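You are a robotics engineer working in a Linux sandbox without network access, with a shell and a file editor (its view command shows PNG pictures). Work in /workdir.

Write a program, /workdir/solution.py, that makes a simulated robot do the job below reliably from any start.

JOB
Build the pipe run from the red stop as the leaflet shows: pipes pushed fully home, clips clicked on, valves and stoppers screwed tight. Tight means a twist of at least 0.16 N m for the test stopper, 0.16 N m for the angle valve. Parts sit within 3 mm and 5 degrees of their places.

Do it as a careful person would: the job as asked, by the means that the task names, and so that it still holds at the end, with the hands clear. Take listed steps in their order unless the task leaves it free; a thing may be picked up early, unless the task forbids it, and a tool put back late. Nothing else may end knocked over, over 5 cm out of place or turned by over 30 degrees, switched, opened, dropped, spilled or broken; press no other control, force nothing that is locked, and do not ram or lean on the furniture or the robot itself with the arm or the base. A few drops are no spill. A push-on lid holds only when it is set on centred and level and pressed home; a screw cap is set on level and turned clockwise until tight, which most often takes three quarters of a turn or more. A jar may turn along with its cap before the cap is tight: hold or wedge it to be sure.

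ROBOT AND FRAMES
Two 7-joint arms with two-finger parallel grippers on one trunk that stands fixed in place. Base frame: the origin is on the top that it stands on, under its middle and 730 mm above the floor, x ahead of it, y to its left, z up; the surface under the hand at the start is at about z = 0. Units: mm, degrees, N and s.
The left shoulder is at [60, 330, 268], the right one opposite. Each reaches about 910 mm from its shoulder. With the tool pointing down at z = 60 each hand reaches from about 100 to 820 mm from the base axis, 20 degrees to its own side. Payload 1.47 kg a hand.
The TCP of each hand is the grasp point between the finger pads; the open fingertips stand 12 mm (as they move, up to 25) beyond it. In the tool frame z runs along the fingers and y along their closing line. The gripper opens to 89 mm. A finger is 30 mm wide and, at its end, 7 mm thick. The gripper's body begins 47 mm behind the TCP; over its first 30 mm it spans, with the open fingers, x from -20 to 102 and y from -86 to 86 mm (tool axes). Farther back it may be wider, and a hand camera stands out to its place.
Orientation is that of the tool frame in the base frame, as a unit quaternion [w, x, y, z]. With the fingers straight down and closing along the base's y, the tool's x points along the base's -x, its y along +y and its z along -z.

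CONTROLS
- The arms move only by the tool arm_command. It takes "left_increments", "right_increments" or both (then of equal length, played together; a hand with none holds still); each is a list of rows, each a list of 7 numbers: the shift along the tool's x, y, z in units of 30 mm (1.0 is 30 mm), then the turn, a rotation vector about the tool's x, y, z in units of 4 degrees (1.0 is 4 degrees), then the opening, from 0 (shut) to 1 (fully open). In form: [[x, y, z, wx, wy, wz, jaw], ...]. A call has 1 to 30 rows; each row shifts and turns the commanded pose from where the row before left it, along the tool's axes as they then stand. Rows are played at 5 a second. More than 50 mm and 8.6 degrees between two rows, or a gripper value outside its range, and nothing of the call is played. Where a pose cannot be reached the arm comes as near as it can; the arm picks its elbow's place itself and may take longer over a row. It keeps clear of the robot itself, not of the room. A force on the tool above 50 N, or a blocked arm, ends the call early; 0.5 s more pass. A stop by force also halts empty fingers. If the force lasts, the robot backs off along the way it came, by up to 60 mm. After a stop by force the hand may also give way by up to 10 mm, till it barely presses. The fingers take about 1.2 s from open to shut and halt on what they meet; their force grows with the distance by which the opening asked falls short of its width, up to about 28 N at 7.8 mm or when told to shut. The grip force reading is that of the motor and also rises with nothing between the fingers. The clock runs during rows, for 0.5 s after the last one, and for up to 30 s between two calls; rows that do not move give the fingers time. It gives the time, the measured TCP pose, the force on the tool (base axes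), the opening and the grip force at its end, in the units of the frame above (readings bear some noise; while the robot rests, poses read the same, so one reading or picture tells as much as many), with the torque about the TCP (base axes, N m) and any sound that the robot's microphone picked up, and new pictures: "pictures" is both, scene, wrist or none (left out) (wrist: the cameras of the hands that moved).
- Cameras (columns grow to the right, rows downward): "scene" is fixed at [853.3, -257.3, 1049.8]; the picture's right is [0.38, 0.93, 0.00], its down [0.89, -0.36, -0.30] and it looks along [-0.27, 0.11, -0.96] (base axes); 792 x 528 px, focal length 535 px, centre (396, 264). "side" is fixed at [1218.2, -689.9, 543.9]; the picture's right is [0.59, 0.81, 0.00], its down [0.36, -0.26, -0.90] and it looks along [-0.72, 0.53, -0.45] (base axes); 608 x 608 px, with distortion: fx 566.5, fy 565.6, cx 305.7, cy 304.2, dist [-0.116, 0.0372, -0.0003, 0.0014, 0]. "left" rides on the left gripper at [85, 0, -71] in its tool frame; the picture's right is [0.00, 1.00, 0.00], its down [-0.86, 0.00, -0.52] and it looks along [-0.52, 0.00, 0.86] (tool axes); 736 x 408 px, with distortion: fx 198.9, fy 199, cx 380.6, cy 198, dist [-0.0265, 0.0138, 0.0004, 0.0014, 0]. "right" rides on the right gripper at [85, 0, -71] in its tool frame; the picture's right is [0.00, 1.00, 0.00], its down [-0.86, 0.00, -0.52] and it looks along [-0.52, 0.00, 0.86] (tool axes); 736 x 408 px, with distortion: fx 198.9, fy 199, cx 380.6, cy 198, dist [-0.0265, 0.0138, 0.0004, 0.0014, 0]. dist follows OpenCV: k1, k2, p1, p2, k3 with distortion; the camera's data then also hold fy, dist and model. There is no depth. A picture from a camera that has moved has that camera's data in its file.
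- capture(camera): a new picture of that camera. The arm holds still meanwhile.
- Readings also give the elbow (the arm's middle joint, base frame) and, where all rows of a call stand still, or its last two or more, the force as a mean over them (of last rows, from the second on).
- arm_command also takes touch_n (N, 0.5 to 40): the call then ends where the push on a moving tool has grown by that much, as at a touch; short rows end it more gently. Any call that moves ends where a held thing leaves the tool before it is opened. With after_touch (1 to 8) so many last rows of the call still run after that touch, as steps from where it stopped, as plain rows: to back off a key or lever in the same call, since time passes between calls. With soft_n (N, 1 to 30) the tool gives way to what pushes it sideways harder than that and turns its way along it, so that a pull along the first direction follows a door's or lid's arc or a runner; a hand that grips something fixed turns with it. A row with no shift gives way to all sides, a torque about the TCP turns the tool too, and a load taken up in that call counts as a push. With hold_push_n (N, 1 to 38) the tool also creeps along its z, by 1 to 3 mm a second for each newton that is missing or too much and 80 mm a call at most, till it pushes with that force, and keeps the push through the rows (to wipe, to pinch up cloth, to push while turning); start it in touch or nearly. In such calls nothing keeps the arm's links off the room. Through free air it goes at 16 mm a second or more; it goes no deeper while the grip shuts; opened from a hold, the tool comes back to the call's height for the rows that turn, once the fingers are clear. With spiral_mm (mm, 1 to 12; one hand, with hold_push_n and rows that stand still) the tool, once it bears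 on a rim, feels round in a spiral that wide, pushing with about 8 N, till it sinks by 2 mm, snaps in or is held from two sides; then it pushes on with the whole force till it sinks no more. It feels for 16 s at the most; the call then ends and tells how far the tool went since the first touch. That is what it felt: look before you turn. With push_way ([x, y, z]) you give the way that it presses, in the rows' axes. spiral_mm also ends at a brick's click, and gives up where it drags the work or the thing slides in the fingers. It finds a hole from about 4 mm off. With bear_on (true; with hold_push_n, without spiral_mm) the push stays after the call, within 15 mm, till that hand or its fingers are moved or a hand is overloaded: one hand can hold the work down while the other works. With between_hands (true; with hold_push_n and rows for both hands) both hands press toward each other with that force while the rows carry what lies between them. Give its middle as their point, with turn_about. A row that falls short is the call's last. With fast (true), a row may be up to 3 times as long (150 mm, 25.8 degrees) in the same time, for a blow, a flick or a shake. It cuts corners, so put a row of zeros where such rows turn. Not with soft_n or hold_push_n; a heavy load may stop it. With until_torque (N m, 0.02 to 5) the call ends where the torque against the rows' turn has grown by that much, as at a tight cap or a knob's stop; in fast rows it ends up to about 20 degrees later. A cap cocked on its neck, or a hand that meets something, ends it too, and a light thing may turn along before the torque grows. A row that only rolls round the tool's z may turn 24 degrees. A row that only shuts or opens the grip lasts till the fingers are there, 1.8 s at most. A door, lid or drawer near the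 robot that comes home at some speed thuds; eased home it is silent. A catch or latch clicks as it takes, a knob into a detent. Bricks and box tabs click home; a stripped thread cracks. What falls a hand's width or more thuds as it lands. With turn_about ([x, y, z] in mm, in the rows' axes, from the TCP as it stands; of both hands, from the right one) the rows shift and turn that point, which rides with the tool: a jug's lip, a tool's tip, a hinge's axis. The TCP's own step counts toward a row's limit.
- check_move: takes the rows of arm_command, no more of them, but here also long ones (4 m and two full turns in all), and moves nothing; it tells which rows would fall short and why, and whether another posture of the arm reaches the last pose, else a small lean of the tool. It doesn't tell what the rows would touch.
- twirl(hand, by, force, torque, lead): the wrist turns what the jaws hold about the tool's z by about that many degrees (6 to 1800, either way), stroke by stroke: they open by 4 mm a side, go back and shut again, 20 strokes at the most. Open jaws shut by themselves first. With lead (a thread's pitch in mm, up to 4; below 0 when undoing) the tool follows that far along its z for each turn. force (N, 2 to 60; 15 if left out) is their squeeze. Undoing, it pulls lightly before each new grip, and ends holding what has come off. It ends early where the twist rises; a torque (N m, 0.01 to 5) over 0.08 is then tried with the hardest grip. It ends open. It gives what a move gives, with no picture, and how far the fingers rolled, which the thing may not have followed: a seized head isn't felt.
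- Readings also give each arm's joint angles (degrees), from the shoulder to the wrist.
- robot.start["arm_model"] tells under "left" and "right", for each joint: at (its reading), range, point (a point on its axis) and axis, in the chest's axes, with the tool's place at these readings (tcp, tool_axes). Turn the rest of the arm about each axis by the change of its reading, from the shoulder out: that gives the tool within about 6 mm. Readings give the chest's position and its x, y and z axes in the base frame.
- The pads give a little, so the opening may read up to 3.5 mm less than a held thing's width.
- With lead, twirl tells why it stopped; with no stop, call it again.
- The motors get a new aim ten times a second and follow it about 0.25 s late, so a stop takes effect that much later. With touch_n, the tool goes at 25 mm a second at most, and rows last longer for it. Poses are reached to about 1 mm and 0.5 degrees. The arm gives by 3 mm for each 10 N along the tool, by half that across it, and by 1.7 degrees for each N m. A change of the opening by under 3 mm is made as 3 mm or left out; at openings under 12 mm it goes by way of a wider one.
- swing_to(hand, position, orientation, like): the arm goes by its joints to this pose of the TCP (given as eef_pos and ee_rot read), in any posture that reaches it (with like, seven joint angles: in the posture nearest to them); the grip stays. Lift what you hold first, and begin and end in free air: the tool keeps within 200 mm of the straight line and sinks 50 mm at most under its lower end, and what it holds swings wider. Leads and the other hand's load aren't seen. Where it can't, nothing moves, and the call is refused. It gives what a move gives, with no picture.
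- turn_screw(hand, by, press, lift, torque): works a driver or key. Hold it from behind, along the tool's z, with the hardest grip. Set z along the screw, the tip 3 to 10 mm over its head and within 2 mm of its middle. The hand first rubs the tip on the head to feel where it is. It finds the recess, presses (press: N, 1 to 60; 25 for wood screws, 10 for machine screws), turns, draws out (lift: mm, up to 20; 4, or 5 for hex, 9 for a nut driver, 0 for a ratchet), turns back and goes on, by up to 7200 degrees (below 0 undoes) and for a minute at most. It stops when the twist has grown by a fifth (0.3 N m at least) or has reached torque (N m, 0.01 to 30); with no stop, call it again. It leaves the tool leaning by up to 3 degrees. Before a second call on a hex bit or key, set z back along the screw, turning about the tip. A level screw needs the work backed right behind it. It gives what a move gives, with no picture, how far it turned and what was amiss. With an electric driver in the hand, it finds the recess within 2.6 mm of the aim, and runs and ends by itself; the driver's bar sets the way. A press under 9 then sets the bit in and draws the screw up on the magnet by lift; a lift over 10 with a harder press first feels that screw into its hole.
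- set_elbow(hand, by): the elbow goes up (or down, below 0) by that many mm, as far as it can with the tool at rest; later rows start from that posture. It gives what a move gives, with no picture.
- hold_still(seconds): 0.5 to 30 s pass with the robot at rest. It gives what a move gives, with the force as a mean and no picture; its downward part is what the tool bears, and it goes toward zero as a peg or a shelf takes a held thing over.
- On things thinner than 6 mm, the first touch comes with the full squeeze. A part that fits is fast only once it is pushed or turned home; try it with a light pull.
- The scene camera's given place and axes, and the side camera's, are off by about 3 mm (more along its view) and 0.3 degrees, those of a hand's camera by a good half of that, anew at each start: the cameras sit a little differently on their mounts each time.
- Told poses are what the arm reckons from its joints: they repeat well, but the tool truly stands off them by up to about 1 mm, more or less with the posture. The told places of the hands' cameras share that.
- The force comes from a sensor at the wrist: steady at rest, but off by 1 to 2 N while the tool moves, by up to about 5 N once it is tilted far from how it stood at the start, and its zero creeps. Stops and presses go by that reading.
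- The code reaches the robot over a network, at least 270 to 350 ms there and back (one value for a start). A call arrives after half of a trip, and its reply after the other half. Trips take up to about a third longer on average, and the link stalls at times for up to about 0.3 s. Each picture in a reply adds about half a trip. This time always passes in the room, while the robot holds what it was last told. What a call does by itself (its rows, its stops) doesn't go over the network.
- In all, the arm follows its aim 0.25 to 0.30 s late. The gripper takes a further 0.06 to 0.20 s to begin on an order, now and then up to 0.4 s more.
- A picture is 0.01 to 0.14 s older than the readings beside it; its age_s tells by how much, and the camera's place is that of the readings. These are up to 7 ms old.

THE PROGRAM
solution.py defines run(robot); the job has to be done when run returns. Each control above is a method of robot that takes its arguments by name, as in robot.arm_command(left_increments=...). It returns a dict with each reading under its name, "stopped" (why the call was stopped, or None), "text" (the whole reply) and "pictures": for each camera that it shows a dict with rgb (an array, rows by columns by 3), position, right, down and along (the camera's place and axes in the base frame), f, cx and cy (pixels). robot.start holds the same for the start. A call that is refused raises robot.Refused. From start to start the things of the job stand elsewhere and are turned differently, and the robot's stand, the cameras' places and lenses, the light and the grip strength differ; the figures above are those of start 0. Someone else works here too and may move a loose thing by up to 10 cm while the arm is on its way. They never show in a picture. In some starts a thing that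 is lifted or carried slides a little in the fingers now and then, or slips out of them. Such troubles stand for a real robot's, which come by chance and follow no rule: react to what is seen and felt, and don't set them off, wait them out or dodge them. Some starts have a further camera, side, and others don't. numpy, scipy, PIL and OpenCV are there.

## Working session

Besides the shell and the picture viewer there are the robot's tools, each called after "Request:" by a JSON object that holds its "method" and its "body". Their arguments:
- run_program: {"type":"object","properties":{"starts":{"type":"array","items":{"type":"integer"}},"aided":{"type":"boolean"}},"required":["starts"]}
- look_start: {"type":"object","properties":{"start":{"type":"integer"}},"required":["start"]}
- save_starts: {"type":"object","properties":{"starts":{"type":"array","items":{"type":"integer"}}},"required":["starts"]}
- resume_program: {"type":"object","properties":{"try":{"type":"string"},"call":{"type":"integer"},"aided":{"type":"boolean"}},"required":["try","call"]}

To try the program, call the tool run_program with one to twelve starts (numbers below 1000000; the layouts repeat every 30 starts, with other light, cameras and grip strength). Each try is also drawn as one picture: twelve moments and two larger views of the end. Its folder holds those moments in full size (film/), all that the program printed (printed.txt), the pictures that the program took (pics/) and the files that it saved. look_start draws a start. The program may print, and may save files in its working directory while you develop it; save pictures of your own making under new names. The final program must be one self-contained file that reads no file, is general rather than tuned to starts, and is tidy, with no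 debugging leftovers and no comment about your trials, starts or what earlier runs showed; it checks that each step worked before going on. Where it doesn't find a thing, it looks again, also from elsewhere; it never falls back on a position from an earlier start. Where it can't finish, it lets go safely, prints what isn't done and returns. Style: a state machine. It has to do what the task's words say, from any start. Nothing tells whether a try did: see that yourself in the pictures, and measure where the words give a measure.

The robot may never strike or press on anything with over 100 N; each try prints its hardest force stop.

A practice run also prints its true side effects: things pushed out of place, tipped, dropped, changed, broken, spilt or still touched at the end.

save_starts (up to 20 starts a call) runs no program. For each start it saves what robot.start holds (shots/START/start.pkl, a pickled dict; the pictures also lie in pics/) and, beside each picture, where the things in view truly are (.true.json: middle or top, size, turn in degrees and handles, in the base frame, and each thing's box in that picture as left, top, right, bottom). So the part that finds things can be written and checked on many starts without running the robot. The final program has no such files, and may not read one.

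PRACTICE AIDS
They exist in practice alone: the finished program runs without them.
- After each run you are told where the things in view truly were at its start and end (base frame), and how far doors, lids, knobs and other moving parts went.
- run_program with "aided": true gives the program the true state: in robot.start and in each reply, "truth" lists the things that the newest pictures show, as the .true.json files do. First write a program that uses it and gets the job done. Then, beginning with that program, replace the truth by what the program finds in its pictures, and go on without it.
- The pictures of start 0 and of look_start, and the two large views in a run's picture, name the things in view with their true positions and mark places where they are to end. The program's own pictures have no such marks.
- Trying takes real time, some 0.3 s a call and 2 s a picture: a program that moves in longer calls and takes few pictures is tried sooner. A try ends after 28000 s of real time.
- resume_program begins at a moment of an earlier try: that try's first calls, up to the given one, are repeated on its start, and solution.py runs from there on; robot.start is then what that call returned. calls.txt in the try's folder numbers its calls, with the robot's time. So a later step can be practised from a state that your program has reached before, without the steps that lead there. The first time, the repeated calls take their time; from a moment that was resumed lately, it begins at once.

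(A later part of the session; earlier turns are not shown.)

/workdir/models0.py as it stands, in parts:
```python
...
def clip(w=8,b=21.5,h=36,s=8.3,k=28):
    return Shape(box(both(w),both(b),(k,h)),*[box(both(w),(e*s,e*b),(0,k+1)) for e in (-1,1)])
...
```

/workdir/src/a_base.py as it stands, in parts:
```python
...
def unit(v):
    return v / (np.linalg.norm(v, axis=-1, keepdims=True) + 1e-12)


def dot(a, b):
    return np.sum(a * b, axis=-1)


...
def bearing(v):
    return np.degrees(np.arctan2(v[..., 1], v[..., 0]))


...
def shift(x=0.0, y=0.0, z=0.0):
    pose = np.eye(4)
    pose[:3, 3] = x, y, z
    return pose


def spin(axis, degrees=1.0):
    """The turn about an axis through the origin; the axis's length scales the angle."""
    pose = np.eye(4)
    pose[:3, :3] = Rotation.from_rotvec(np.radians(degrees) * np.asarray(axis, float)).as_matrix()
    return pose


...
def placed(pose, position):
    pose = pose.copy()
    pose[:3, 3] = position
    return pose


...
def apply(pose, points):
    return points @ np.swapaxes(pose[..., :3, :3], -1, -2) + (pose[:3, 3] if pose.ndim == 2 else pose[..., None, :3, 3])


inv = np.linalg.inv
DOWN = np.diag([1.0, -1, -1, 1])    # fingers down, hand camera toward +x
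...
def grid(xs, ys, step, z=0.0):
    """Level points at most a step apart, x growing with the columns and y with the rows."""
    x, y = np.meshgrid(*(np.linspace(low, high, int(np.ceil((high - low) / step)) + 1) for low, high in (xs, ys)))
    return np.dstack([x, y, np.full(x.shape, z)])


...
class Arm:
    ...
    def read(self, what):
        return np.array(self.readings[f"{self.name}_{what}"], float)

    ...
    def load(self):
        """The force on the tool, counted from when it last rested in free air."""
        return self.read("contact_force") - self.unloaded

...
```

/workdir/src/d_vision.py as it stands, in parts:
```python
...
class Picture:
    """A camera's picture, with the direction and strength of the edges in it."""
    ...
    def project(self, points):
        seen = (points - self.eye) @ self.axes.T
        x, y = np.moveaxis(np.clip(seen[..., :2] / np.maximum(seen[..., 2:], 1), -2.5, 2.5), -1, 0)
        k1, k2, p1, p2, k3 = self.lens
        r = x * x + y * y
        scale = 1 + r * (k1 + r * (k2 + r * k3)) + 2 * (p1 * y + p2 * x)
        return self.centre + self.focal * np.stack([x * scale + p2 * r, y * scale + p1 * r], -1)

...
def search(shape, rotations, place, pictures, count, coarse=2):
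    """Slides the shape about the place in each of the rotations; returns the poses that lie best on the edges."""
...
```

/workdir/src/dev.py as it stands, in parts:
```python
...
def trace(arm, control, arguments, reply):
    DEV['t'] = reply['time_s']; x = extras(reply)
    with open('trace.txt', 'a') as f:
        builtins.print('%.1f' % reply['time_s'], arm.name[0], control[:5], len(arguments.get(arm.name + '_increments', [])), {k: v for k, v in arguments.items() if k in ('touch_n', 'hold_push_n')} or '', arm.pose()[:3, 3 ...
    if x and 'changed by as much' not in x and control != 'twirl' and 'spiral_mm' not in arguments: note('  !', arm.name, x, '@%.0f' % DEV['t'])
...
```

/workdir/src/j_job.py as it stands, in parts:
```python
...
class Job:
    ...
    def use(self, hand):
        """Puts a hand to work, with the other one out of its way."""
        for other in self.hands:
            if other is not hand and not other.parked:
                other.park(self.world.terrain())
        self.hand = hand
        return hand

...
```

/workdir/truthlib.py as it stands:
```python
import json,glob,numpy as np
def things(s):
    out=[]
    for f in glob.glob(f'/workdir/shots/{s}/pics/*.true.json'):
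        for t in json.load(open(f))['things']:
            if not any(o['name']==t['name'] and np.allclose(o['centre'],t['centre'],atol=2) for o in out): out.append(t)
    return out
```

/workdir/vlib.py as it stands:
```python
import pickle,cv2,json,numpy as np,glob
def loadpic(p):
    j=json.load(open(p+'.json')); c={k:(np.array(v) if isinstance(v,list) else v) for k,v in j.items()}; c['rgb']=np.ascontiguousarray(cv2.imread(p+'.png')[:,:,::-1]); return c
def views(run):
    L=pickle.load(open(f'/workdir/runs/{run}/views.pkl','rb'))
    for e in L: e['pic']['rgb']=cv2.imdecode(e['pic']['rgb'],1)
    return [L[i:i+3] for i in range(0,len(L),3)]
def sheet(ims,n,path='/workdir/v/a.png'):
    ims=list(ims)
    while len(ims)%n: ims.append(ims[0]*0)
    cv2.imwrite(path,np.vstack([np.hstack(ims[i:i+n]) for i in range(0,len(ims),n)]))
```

View /workdir/v/a.png

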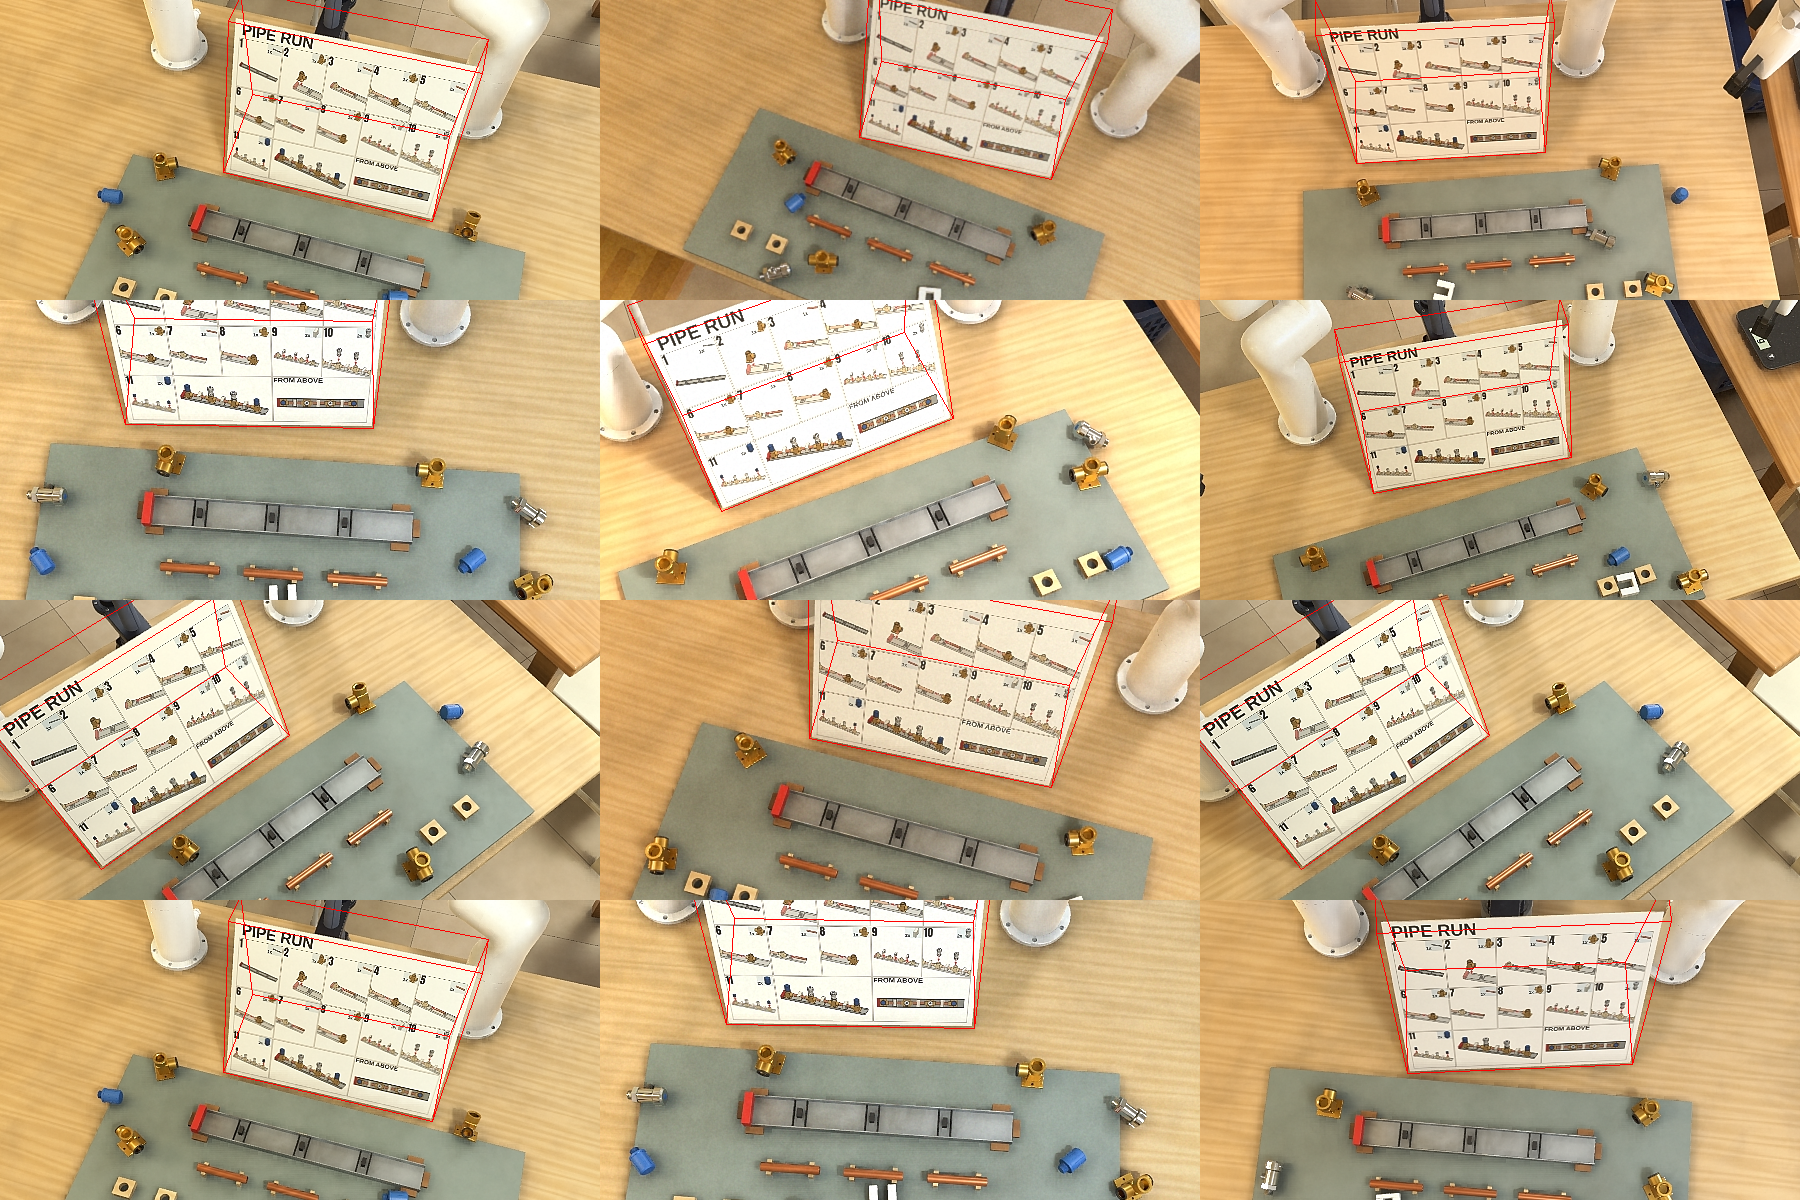

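```bash
cd /workdir; export OMP_NUM_THREADS=1 OPENBLAS_NUM_THREADS=1; cat > /tmp/lk.py <<'E'
import sys,re; sys.path.insert(0,'/workdir')
from dv import *
LF=pickle.load(open('/tmp/lf.pkl','rb'))
def frames(j):
    f2=shift(60,-330,268)@spin(Z,j[0])@spin(Y,j[1]); f3=f2@spin(Z,j[2]); f4=f3@shift(52.5,0,293)@spin(Y,j[3]); f5=f4@shift(-77.5,0,342.5)@spin(Z,j[4]); f6=f5@spin(Y,j[5])
    return f2,f3,f4,f5,f6,f6@shift(-76,0,247)@spin(Z,j[6]+180)
M=np.diag([1,-1,1,1.])
sheetpts=np.array([(x,0.0,0.0)+np.array([0,153,265])*t for x in np.linspace(-210,210,85) for t in np.linspace(.6,1,20)])
ev=[]
for run,L in LF.items():
    try: lines=open(f'/workdir/runs/{run}/trace.txt').read().split('\n')
    except: continue
    for l in lines:
        m=re.search(r'J \[([^\]]*)\]',l)
        if not m: continue
        j=np.array(m.group(1).split(),float); side=l.split()[1]
        P=apply(L,sheetpts)
        if side=='l': P=P*(1,-1,1)
        F=frames(j)
        if len(ev)<3: print(F[-1][:3,3].round(), l[:70])
        ev.append((run,l.split()[0],side,j,'leant' in l, re.search(r'(upper arm|forearm) leant[^|]*',l).group(0) if 'leant' in l else '',[apply(inv(f),P) for f in F[:3]]))
import matplotlib; matplotlib.use('Agg'); import matplotlib.pyplot as plt
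fig,ax=plt.subplots(2,5,figsize=(20,8))
for k,(z0,z1) in enumerate([(-40,40),(40,90),(90,130),(130,170),(170,220)]):
    for e in ev:
        P=e[6][0]; P=P[(P[:,2]>z0)&(P[:,2]<z1)&(np.abs(P[:,:2]).max(1)<160)]
        if len(P): ax[int(e[4]),k].plot(P[:,1],-P[:,0],'.',ms=1,c='r' if e[4] else 'g')
    for a in ax[:,k]: a.set_xlim(-160,160); a.set_ylim(-160,160); a.grid(); a.set_title(f'link2 z {z0}..{z1}')
plt.tight_layout(); plt.savefig('/workdir/v/a.png',dpi=75)
for e in ev:
    if e[4]:
        o=[]
        for P,(a,b) in zip(e[6],[((0,50,0),(0,50,140)),((0,0,200),(52,0,293)),((0,0,0),(-77,0,150))]):
            a=np.array(a,float);b=np.array(b,float); t=np.clip((P-a)@(b-a)/((b-a)@(b-a)),0,1); d=np.linalg.norm(P-a-t[:,None]*(b-a),axis=1); o.append((P[d.argmin()].round(),d.min().round()))
        print(e[0],e[1],e[2],e[3],e[5][:5],e[5][-9:],*o)
E
python /tmp/lk.py
```

```text
[ 362. -413.  305.] 6.8 l arm_c 30  [362.1 409.8 304.8] F [-0.2  0.2 -0.3] M [-0.03 -0.02 
[ 329. -541.  332.] 11.9 l arm_c 21  [329.6 540.  327.8] F [-0.1 -0.1 -0.4] M [ 0.02 -0.01
[ 330. -539.  328.] 13.4 l swing 0  [329.5 540.  330. ] F [-0.2 -0.1 -0.4] M [ 0.01 -0.02 Traceback (most recent call last):
  File "/tmp/lk.py", line 22, in <module>
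    import matplotlib; matplotlib.use('Agg'); import matplotlib.pyplot as plt
    ^^^^^^^^^^^^^^^^^
ModuleNotFoundError: No module named 'matplotlib'
```

View /workdir/v/a.png

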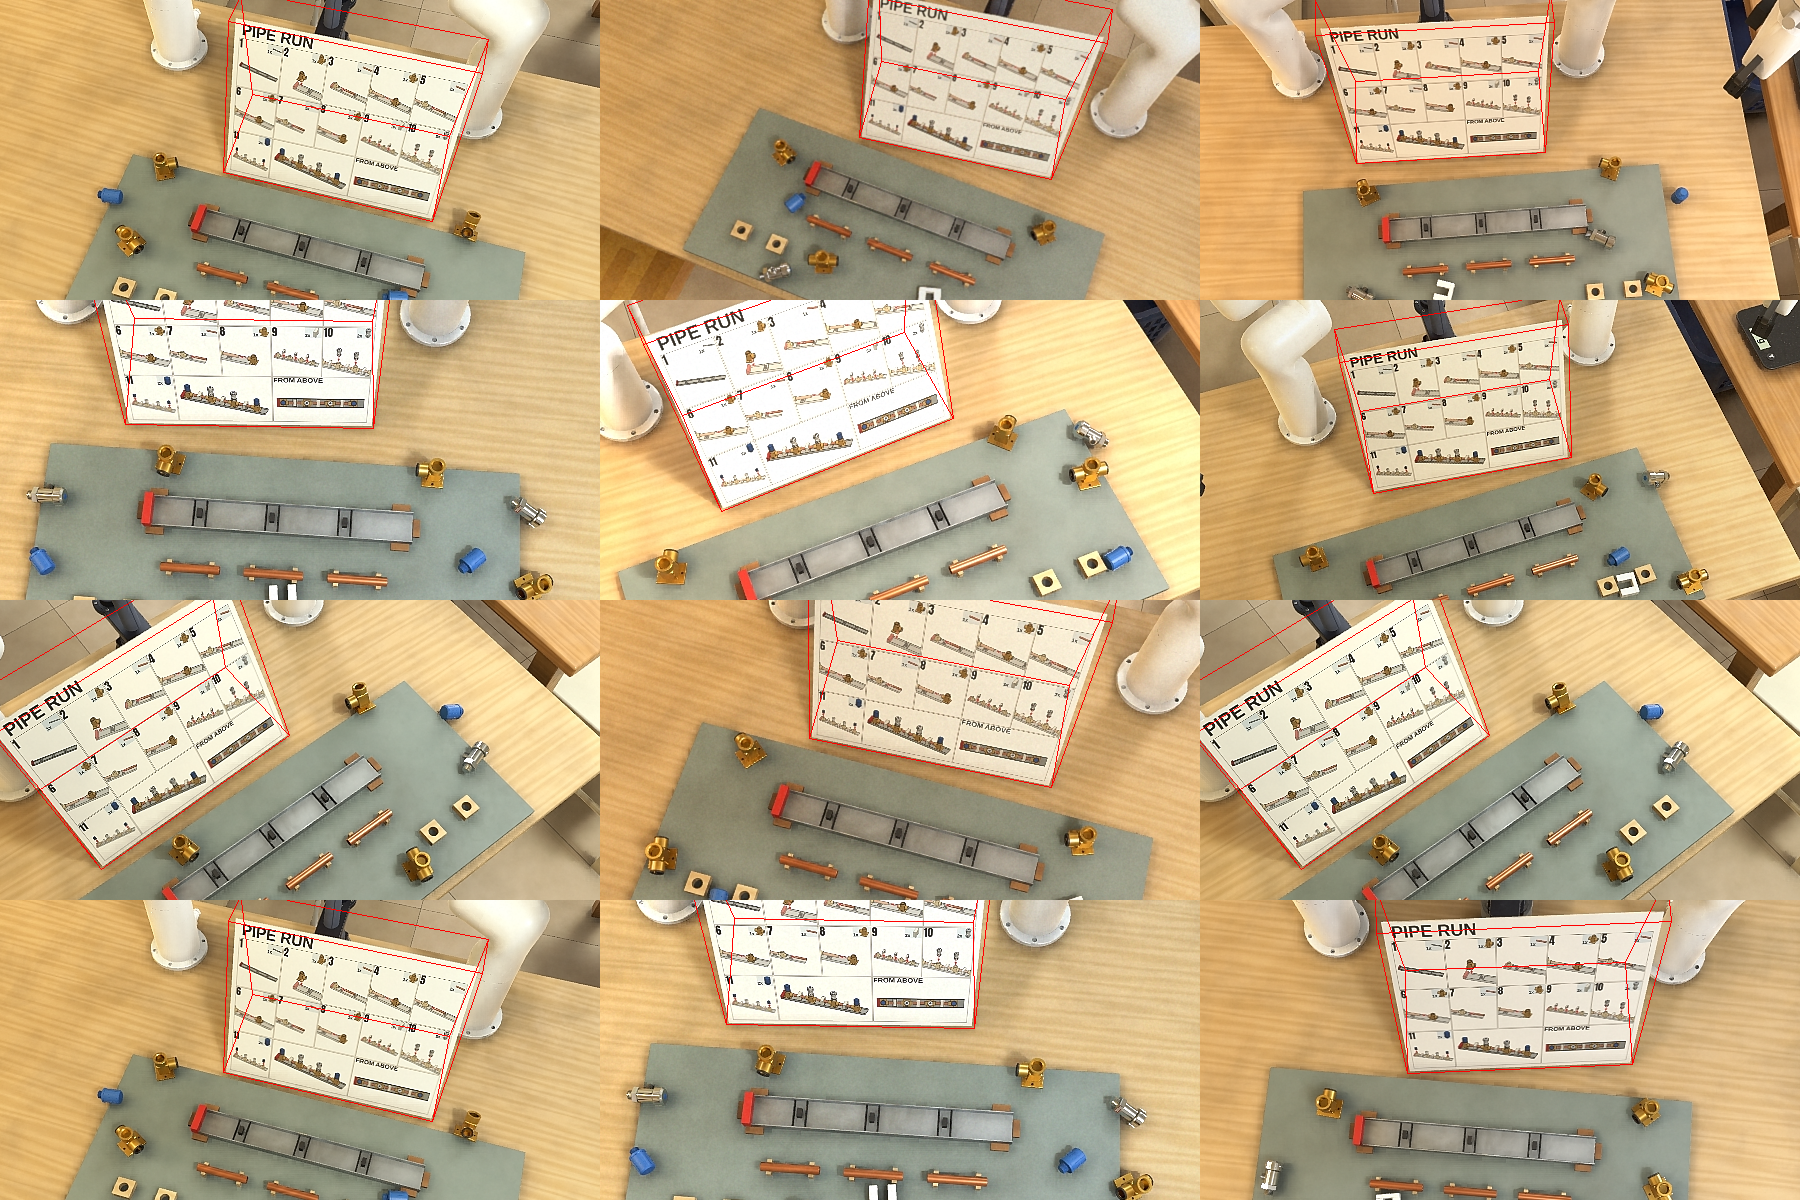

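```bash
cd /workdir; export OMP_NUM_THREADS=1 OPENBLAS_NUM_THREADS=1; python - <<'E'
s=open('/tmp/lk.py').read()
a=s.index('import matplotlib'); b=s.index('for e in ev:\n    if e[4]:')
s=s[:a]+s[b:]
s=s.replace("sheetpts=np.array([(x,0.0,0.0)+np.array([0,153,265])*t for x in np.linspace(-210,210,85) for t in np.linspace(.6,1,20)])","sheetpts=np.array([(x,y0,0.0)+np.array([0,133-y0,265])*t for x in np.linspace(-210,210,85) for t in np.linspace(.6,1,20) for y0 in (-5,188)])")
s+='''
print('free')
fr=[]
for e in ev:
    if not e[4]:
        o=[]
        for P,(a,b) in zip(e[6],[((0,50,0),(0,50,140)),((0,0,200),(52,0,293)),((0,0,0),(-77,0,150))]):
            a=np.array(a,float);b=np.array(b,float); t=np.clip((P-a)@(b-a)/((b-a)@(b-a)),0,1); d=np.linalg.norm(P-a-t[:,None]*(b-a),axis=1); o.append((P[d.argmin()].round().tolist(),float(d.min().round())))
        fr.append((e[0],e[1],e[2],e[3],o))
for k in range(3):
    seen=set()
    for f in sorted(fr,key=lambda f:f[4][k][1]):
        key=(f[0],f[2],*(f[3][:3]//8))
        if key in seen: continue
        seen.add(key); print(*f[:4],f[4][k])
        if len(seen)>5: break
'''
s=s.replace("o.append((P[d.argmin()].round(),d.min().round()))","o.append((P[d.argmin()].round().tolist(),float(d.min().round())))").replace("    if e[4]:\n","    if e[4] and (key:=(e[0],*(e[3][:3]//5))) not in SE and not SE.add(key):\n").replace("ev=[]","ev=[];SE=set()")
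open('/tmp/lk.py','w').write(s)
E
python /tmp/lk.py
```

```text
[ 362. -413.  305.] 6.8 l arm_c 30  [362.1 409.8 304.8] F [-0.2  0.2 -0.3] M [-0.03 -0.02 
[ 329. -541.  332.] 11.9 l arm_c 21  [329.6 540.  327.8] F [-0.1 -0.1 -0.4] M [ 0.02 -0.01
[ 330. -539.  328.] 13.4 l swing 0  [329.5 540.  330. ] F [-0.2 -0.1 -0.4] M [ 0.01 -0.02 
030_start1 688.1 r [ 80.  72. -72.  81.  14.  71.  80.] upper  to 53 N  ([55.0, -97.0, 159.0], 158.0) ([95.0, 66.0, 275.0], 81.0) ([15.0, 70.0, 39.0], 77.0)
030_start1 750.4 r [   8.   62.    4.   70.   52.   96. -138.] upper p to 6 N  ([68.0, 85.0, 122.0], 77.0) ([74.0, 80.0, 122.0], 134.0) ([168.0, 80.0, -38.0], 190.0)
030_start1 756.4 r [   7.   56.    4.   73.   52.   97. -136.] upper p to 9 N  ([80.0, 87.0, 113.0], 88.0) ([86.0, 81.0, 113.0], 147.0) ([182.0, 81.0, -21.0], 200.0)
030_start1 1538.0 r [ 66.  74. -71.  76.  10.  80.  60.] upper  to 64 N  ([54.0, -54.0, 178.0], 123.0) ([49.0, 55.0, 226.0], 63.0) ([33.0, 68.0, -24.0], 79.0)
030_start13 801.0 r [ 85.  77. -69.  70.  10.  82. 103.] forea  to 57 N  ([58.0, -126.0, 213.0], 199.0) ([136.0, 22.0, 287.0], 87.0) ([-34.0, 40.0, 100.0], 43.0)
030_start13 857.7 r [ 85.  76. -71.  81.   8.  54.  91.] forea  to 52 N  ([56.0, -127.0, 213.0], 200.0) ([137.0, 31.0, 285.0], 91.0) ([-27.0, 44.0, 89.0], 47.0)
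030_start26 1227.6 l [ 26.  56. -38.  72.  60.  82.  49.] upper p to 12 N ([68.0, 59.0, 95.0], 68.0) ([17.0, 88.0, 95.0], 138.0) ([177.0, 88.0, -95.0], 220.0)
030_start26 1239.8 l [ 74.  73. -71.  80.  18.  64.  88.] upper  to 50 N  ([48.0, -39.0, 148.0], 102.0) ([45.0, 55.0, 209.0], 65.0) ([25.0, 76.0, -19.0], 82.0)
030_start26 1245.1 l [ 26.  53. -39.  71.  58.  85.  51.] upper  to 30 N  ([72.0, 59.0, 91.0], 73.0) ([19.0, 92.0, 91.0], 144.0) ([180.0, 92.0, -97.0], 224.0)
030_start26 1288.0 l [ 25.  57. -35.  72.  59.  79.  49.] upper p to 5 N  ([65.0, 61.0, 95.0], 66.0) ([18.0, 88.0, 95.0], 138.0) ([178.0, 88.0, -94.0], 219.0)
030_start26 1291.4 l [ 24.  57. -35.  72.  59.  79.  49.] upper p to 5 N  ([65.0, 63.0, 94.0], 66.0) ([17.0, 89.0, 94.0], 139.0) ([178.0, 89.0, -96.0], 221.0)
030_start26 1298.5 l [   5.   45.  -14.   87.   71.   80. -125.] upper p to 7 N  ([64.0, 97.0, 60.0], 79.0) ([38.0, 110.0, 60.0], 182.0) ([232.0, 110.0, -26.0], 258.0)
free
030_start26 1250.2 l [ 26.  56. -38.  72.  59.  81.  50.] ([68.0, 59.0, 95.0], 68.0)
030_start26 1284.1 l [ 25.  55. -36.  72.  59.  81.  50.] ([69.0, 61.0, 93.0], 69.0)
030_start26 1307.0 l [   4.   52.  -13.   84.   73.   78. -136.] ([55.0, 99.0, 66.0], 73.0)
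030_start26 1300.0 l [   4.   46.  -13.   87.   72.   80. -132.] ([62.0, 99.0, 59.0], 78.0)
030_start1 703.3 r [ 32.  64. -33.  54.  36.  89.  14.] ([76.0, 29.0, 149.0], 79.0)
030_start1 748.5 r [   8.   60.    3.   71.   53.   97. -138.] ([73.0, 85.0, 120.0], 81.0)
030_start1 689.2 r [ 80.  72. -72.  81.  14.  71.  80.] ([95.0, 66.0, 275.0], 81.0)
030_start13 802.1 r [ 85.  77. -69.  70.  10.  82. 103.] ([136.0, 22.0, 287.0], 87.0)
030_start1 679.6 r [ 35.  65. -38.  53.  40.  91.  12.] ([49.0, 54.0, 147.0], 90.0)
030_start1 700.9 r [ 33.  63. -33.  54.  36.  90.  14.] ([55.0, 56.0, 144.0], 97.0)
030_start1 732.9 r [ 32.  63. -31.  55.  35.  88.  15.] ([55.0, 57.0, 143.0], 97.0)
030_start26 1418.6 l [ 73.  63. -59. 114.  32.  10.  47.] ([70.0, 62.0, 169.0], 98.0)
030_start13 802.1 r [ 85.  77. -69.  70.  10.  82. 103.] ([-34.0, 40.0, 100.0], 43.0)
030_start1 689.2 r [ 80.  72. -72.  81.  14.  71.  80.] ([15.0, 70.0, 39.0], 77.0)
030_start26 1418.6 l [ 73.  63. -59. 114.  32.  10.  47.] ([47.0, 100.0, 42.0], 117.0)
030_start26 569.9 r [ 74.  58. -35.  67.  33.  65. -53.] ([93.0, 64.0, 46.0], 122.0)
030_start13 743.0 r [ 44.  65. -36.  56.  34.  68. -16.] ([60.0, 103.0, -32.0], 123.0)
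030_start10 449.6 r [ 63.  58. -35.  69.  33.  63. -64.] ([95.0, 77.0, 30.0], 126.0)
```

```bash
cd /workdir; export OMP_NUM_THREADS=1 OPENBLAS_NUM_THREADS=1; cat > /tmp/lf2.py <<'E'
import sys; sys.path.insert(0,'/workdir')
from dv import *
from truthlib import things
ims=[]
for s in range(30):
    T=[t for t in things(s) if 'leaflet' in t['name']]; f=f'/workdir/shots/{s}/pics/000_side'
    if not T or not os.path.exists(f+'.png'): continue
    t=T[0]; p=Picture(loadpic(f)); L=shift(*t['centre'][:2])@spin(Z,t['yaw'])@shift(0,-96.5)
    m=p.project(apply(L,np.array([0,100,150.]))); sc=3; half=105
    A=np.array([[sc,0,sc*(half-m[0]+.5)-.5],[0,sc,sc*(half-m[1]+.5)-.5]])
    im=cv2.warpAffine(p.rgb[:,:,::-1],A,(2*half*sc,2*half*sc),flags=cv2.INTER_CUBIC)
    for x in (-210,210):
        for y,z,c in ((0,0,(0,0,255)),(193,0,(0,0,255)),(133,265,(0,0,255)),(153,265,(0,160,0)),(193,265,(255,0,0))):
            q=(p.project(apply(L,np.array([x,y,z*1.])))-m+half)*sc; cv2.circle(im,tuple(np.int32(q)),3,c,-1)
    ims.append(im)
sheet(ims[:6],3)
E
python /tmp/lf2.py
```

```text
(no output)
```

View /workdir/v/a.png

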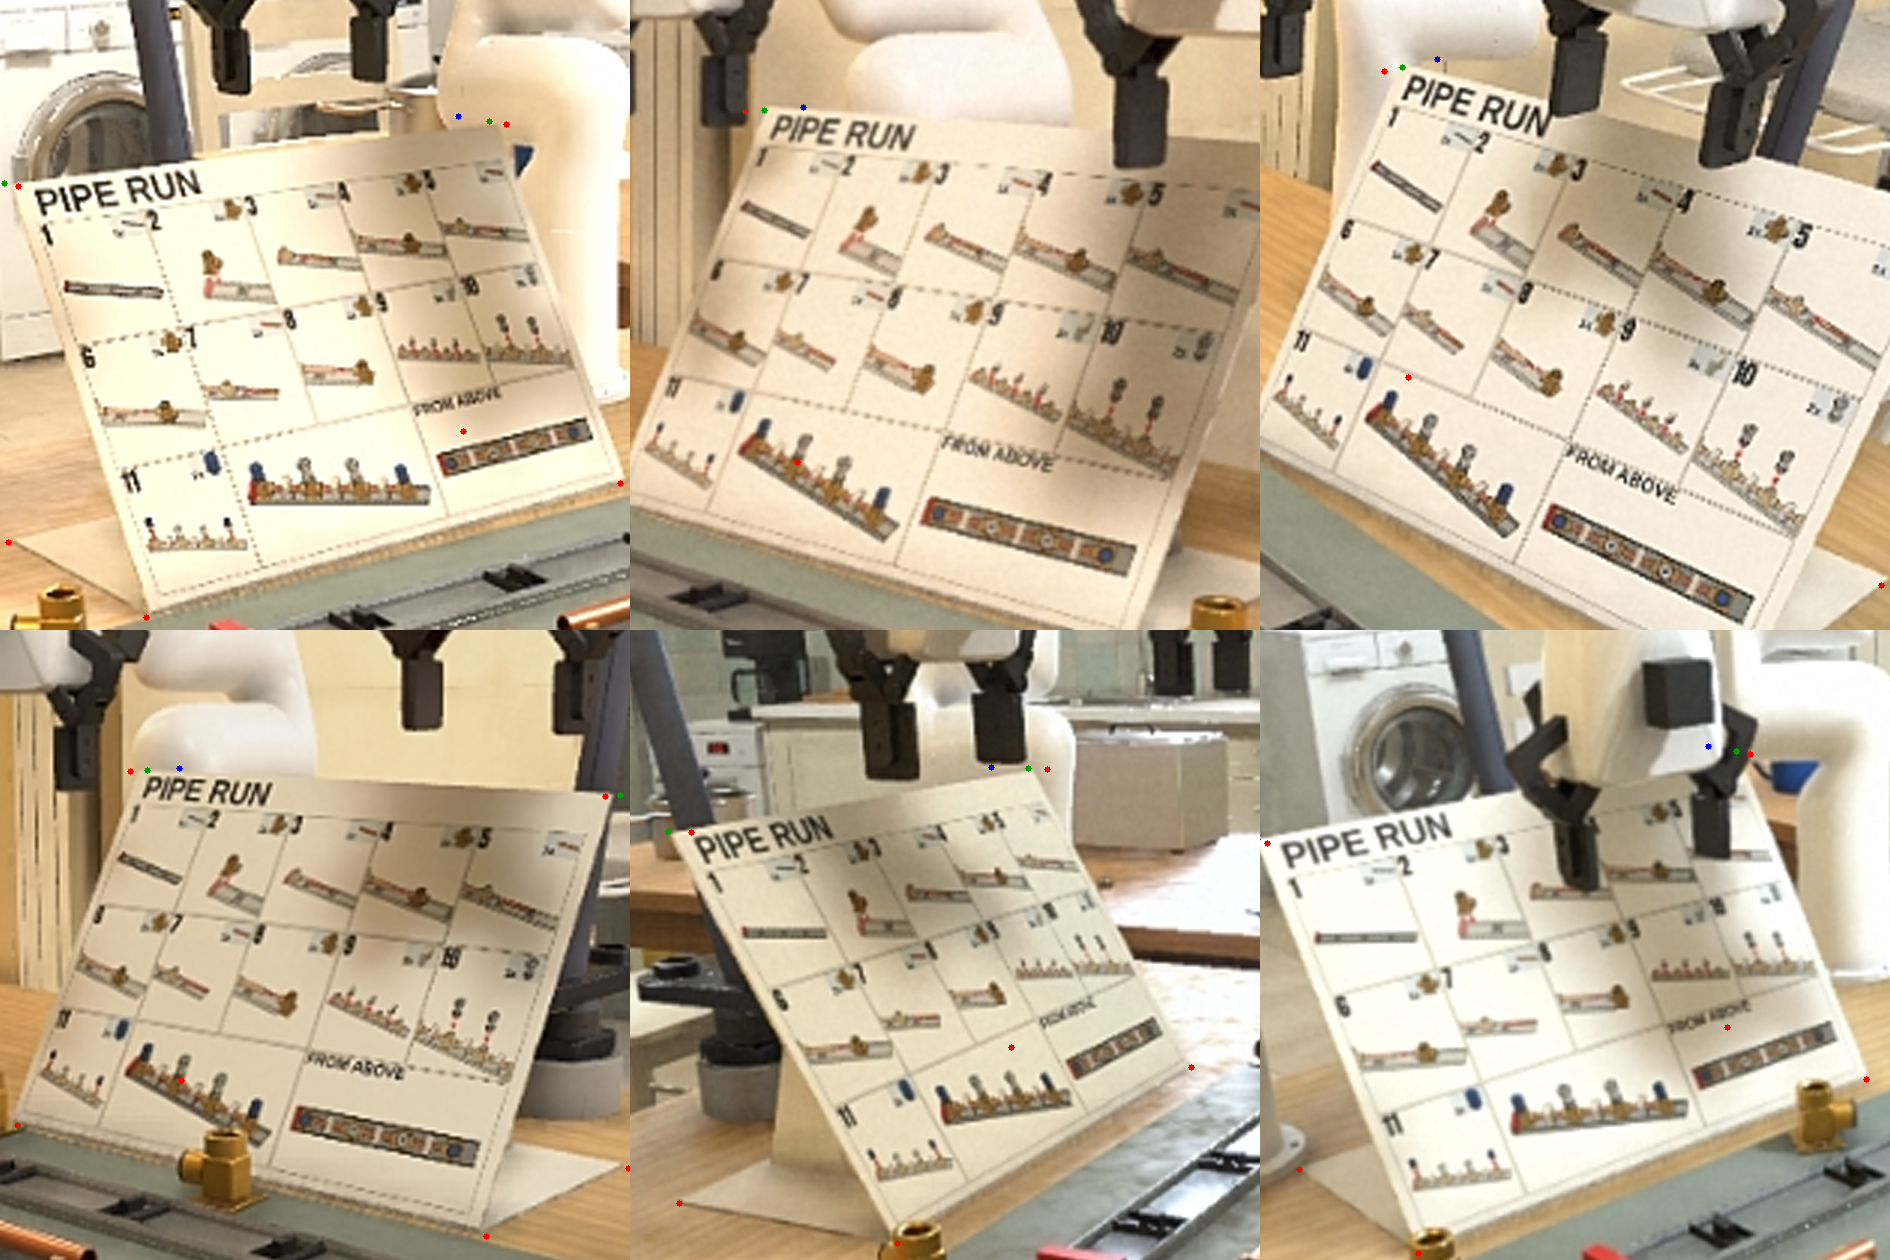

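```bash
cd /workdir; export OMP_NUM_THREADS=1 OPENBLAS_NUM_THREADS=1; cat > /tmp/ik.py <<'E'
import sys; sys.path.insert(0,'/workdir')
from dv import *
from truthlib import things
def ik(poses,policy):
    along,cam,tcp=poses[...,:3,2],poses[...,:3,0],poses[...,:3,3]-(60,-330,268)
    f=unit(tcp*(1,1,0))
    for _ in range(10):
        out=unit(f-dot(f,along)[...,None]*along); w=tcp-247*along-76*out; span=np.linalg.norm(w,axis=-1); r=unit(w)
        j1=policy(bearing(w)); e=np.stack([np.cos(np.radians(j1)),np.sin(np.radians(j1)),0*j1],-1); s=np.cross(Z,e)
        a=np.arccos(np.clip((297.7**2+span**2-351.2**2)/(2*297.7*span),-1,1))+np.radians(10.16)
        c=np.cos(a)/np.hypot(dot(r,e),r[...,2]); j2=np.arctan2(dot(r,e),r[...,2])-np.arccos(np.clip(c,-1,1))
        u=e*np.sin(j2)[...,None]+Z*np.cos(j2)[...,None]; n=unit(r-dot(r,u)[...,None]*u); el=293*u+52.5*n
        j4=np.arctan2(dot(w-el,n),dot(w-el,u))+np.radians(12.75); f=u*np.cos(j4)[...,None]+n*np.sin(j4)[...,None]
    pts=np.stack([75*s,70*s+60*u,62*s+110*u,30*s+160*u,220*u,el,el*.6+w*.4,w],-2)+(60,-330,268)
    return pts,(c<1)&(span<628),np.degrees(j2)
def clear(pts,L):
    q=apply(inv(L),pts); d=np.sqrt(np.maximum(np.abs(q[...,0])-210,0)**2+(q[...,1]-145)**2+(q[...,2]-265)**2)
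    return (d-62).min(-1)
if __name__=='__main__':
  LF=pickle.load(open('/tmp/lf.pkl','rb'))
  Ls={s:shift(*t['centre'][:2])@spin(Z,t['yaw'])@shift(0,-96.5) for s in range(30) for t in things(s) if 'leaflet' in t['name']}
  Ls.update({s:LF['028_start%d'%s]@shift(0,-5) for s in (24,26,29,5)})
  M=np.diag([1,-1,1,1.])
  for s,side in ((2,-1),(26,1),(9,-1),(11,-1),(5,-1),(1,-1),(13,1),(22,1)):
    L=Ls[s] if side<0 else M@Ls[s]@np.diag([-1,1,1,1.])
    print('start',s,side)
    for x in (400,500,600,700,740):
        P=np.array([placed(DOWN,(x,y,40)) for y in range(-550,101,75)]); row=''
        res=[]
        for pol in (lambda b:b, lambda b:np.maximum(b,0)):
            p,ok,_=ik(P,pol); res.append(np.where(ok,clear(p,L),-99))
        allo=np.array([np.where(ok,clear(p,L),-99) for o in range(-40,41,5) for p,ok,_ in [ik(P,lambda b:b+o)]])
        print(x,' | '.join('%3d %3d %3d(%3d)'%(a,b,c,o*5-40) if c>-99 else ' '*16 for a,b,c,o in zip(*res,allo.max(0),allo.argmax(0))))
E
python /tmp/ik.py
```

```text
start 2 -1
400  19  60  72( 40) |  30  60  83( 40) |  45  60  81( 30) |  61  61  80( 40) |  77  77  83(  5) |  89  89  89(  0) |  96  96  96( -5) | 103 103 103(  0) | 106 106 106(  0)
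500  26  51  65( 40) |  36  57  80( 40) |  48  60  94( 40) |  61  61 106( 40) |  72  72 114( 40) |  79  79 120( 40) |  84  84 117( 30) |  88  88 112( 25) |  85  85 103( 20)
600  20  36  40( 30) |  29  42  55( 30) |  38  46  69( 35) |  47  47  80( 35) |  55  55  87( 35) |  61  61  88( 30) |  64  64  84( 20) |  60  60  74( 20) |  51  51  57( 20)
700   4   4   8(  5) |  13  19  19( 10) |  22  27  29( 20) |  29  29  37( 25) |  31  31  42( 20) |  30  30  42( 15) |  26  26  32( 10) |                  |                 
740                  |   0  -1   0(  5) |   7   9   9( 10) |  12  12  16( 15) |  13  13  20( 15) |  10  10  16( 10) |                  |                  |                 
start 26 1
400  -9  15  27( 40) |  -6  15  38( 40) |   3  15  52( 40) |  16  16  67( 40) |  32  32  83( 40) |  47  47  96( 40) |  59  59 106( 40) |  67  67 108( 40) |  66  66  99( 30)
500  -7  15  27( 40) |  -2  15  41( 40) |   5  15  55( 40) |  16  16  66( 40) |  28  28  76( 40) |  40  40  83( 40) |  45  45  87( 40) |  47  47  87( 40) |  47  47  77( 30)
600  -5   8  13(-40) |   0  13  22( 40) |   7  15  35( 40) |  16  16  45( 40) |  20  20  51( 35) |  24  24  54( 35) |  26  26  53( 35) |  27  27  47( 25) |  21  21  34( 20)
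700  -3  -8   0(  5) |   1  -2   1(  0) |   1   1   5( 25) |   2   2  11( 20) |   3   3  14( 20) |   4   4  13( 15) |   4   4   6(  5) |                  |                 
740                  |  -3 -10  -2( -5) |  -4  -6  -1(-10) |  -5  -5  -1(-15) |  -5  -5   0( 10) |  -6  -6  -2(  5) |                  |                  |                 
start 9 -1
400 -13  25  37( 40) |  -3  25  48( 40) |  10  25  61( 40) |  26  26  75( 40) |  42  42  88( 40) |  56  56 100( 40) |  68  68 109( 40) |  74  74 108( 40) |  74  74 100( 25)
500  -7  23  34( 40) |   2  25  49( 40) |  13  25  63( 40) |  26  26  74( 40) |  38  38  83( 40) |  49  49  89( 40) |  53  53  94( 40) |  56  56  96( 40) |  57  57  86( 35)
600  -2   8  16( 35) |   5  15  31( 40) |  13  18  45( 40) |  19  19  55( 40) |  26  26  62( 40) |  31  31  65( 35) |  35  35  64( 30) |  37  37  57( 25) |  30  30  42( 15)
700 -11 -12  -9( -5) |  -8  -3   0( 20) |  -3   0  11( 20) |   1   1  18( 20) |   6   6  21( 20) |  10  10  21( 20) |   8   8  16( 20) |                  |                 
740                  | -17 -14 -11(-15) | -12  -9  -3( 15) |  -7  -7   1( 10) |  -3  -3   2(  5) |  -3  -3  -2( 10) |                  |                  |                 
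start 11 -1
400  34  71  84( 40) |  43  71  95( 40) |  57  71 108( 40) |  72  72  89( 40) |  71  71  71(-10) |  81  81  81(-15) |  99  99 100(-10) | 116 116 116(  0) | 111 111 111( -5)
500  40  63  75( 40) |  49  68  91( 40) |  60  71 105( 40) |  72  72 118( 40) |  83  83 122( 35) |  90  90 123( 30) |  95  95 122( 25) |  98  98 119( 20) |  93  93 107( 20)
600  34  48  50( 25) |  42  54  63( 25) |  50  57  76( 35) |  58  58  87( 35) |  66  66  93( 30) |  72  72  94( 25) |  72  72  88( 20) |  67  67  77( 20) |  54  54  60( 15)
700  20  12  23(-25) |  27  28  29(  5) |  34  35  36( 15) |  37  37  44( 20) |  39  39  47( 15) |  38  38  45( 10) |  33  33  36(  5) |                  |                 
740                  |  14   7  16(-25) |  18  17  18( -5) |  20  20  24( 15) |  21  21  26( 10) |  17  17  21(  5) |                  |                  |                 
start 5 -1
400  -5  12  34(-40) |  -5  12  34( 40) |   0  12  47( 40) |  13  13  63( 40) |  28  28  79( 40) |  42  42  93( 40) |  55  55 103( 40) |  63  63 105( 40) |  62  62  97( 35)
500  -6  12  27(-40) |  -3  12  38( 40) |   3  12  51( 40) |  12  12  62( 40) |  24  24  72( 40) |  35  35  79( 40) |  42  42  83( 40) |  43  43  82( 40) |  43  43  71( 30)
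600  -5   9  22(-40) |  -1  12  18( 40) |   4  12  31( 40) |  12  12  41( 40) |  19  19  47( 35) |  22  22  49( 35) |  23  23  48( 35) |  23  23  42( 30) |  19  19  30( 20)
700  -3  -4   6(-30) |   0   0   5(-35) |   5   3   5(  0) |   4   4  10( 25) |   3   3  13( 20) |   3   3  12( 15) |   1   1   5(  5) |                  |                 
740                  |   0  -6   0(  0) |   0  -3   1( -5) |  -2  -2   1(-10) |  -4  -4   1(-15) |  -6  -6  -2(-20) |                  |                  |                 
start 1 -1
400  28  64  76( 40) |  36  64  87( 40) |  49  64 100( 40) |  65  65 107( 40) |  81  81  84(  5) |  87  87  87( -5) |  96  96  97( -5) | 106 106 106(  0) | 108 108 108(  0)
500  33  56  68( 40) |  42  62  84( 40) |  52  64  98( 40) |  65  65 111( 40) |  76  76 120( 40) |  83  83 123( 35) |  88  88 118( 30) |  91  91 114( 20) |  88  88 104( 20)
600  32  41  44( 25) |  38  47  58( 30) |  45  51  71( 35) |  52  52  82( 35) |  59  59  88( 35) |  65  65  89( 30) |  67  67  85( 20) |  63  63  75( 20) |  52  52  58( 20)
700  19  13  25(-15) |  24  27  28( 10) |  29  33  33( 10) |  35  35  39( 25) |  35  35  44( 20) |  33  33  43( 15) |  28  28  33(  5) |                  |                 
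740                  |  16   8  23(-25) |  20  17  20(  0) |  20  20  21( -5) |  18  18  22( 15) |  13  13  17( 10) |                  |                  |                 
start 13 1
400  24  65  78( 40) |  35  65  88( 40) |  50  65 100( 40) |  66  66  81( 40) |  78  78  78(  0) |  82  82  82(-10) |  87  87  89(-10) |  92  92  96(-10) |  97  97  99( -5)
500  31  56  69( 40) |  41  62  85( 40) |  53  65  99( 40) |  66  66 110( 40) |  76  76 119( 40) |  84  84 120( 35) |  89  89 117( 25) |  92  92 111( 20) |  90  90 103( 15)
600  24  41  44( 25) |  33  47  59( 30) |  43  50  73( 40) |  52  52  84( 35) |  59  59  90( 35) |  66  66  91( 25) |  68  68  87( 25) |  65  65  78( 25) |  53  53  62( 20)
700   7   6   9(  5) |  17  22  22( 15) |  26  29  32( 20) |  31  31  41( 20) |  34  34  45( 20) |  34  34  43( 15) |  30  30  34(  5) |                  |                 
740                  |   1   1   1(  5) |   9  11  12( 10) |  14  14  20( 15) |  16  16  22( 10) |  13  13  18(  5) |                  |                  |                 
start 22 1
400  31  70  83( 40) |  42  70  94( 40) |  55  70 107( 40) |  71  71  90( 40) |  73  73  73(-10) |  81  81  82(-15) |  95  95  97(-10) | 109 109 110( -5) | 109 109 110( -5)
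500  38  61  74( 40) |  47  67  90( 40) |  59  70 104( 40) |  71  71 116( 40) |  82  82 123( 40) |  89  89 123( 30) |  94  94 120( 25) |  97  97 117( 20) |  93  93 107( 20)
600  32  46  48( 25) |  40  52  62( 30) |  49  55  76( 35) |  57  57  87( 35) |  64  64  92( 30) |  71  71  94( 25) |  71  71  88( 20) |  67  67  78( 20) |  54  54  61( 20)
700  17  11  20(-25) |  25  26  27(  5) |  32  34  35( 20) |  36  36  44( 20) |  38  38  47( 15) |  37  37  45( 10) |  33  33  36(  5) |                  |                 
740                  |  12   6  13(-25) |  16  16  17( -5) |  19  19  23( 15) |  19  19  25( 10) |  16  16  20(  5) |                  |                  |                 
```

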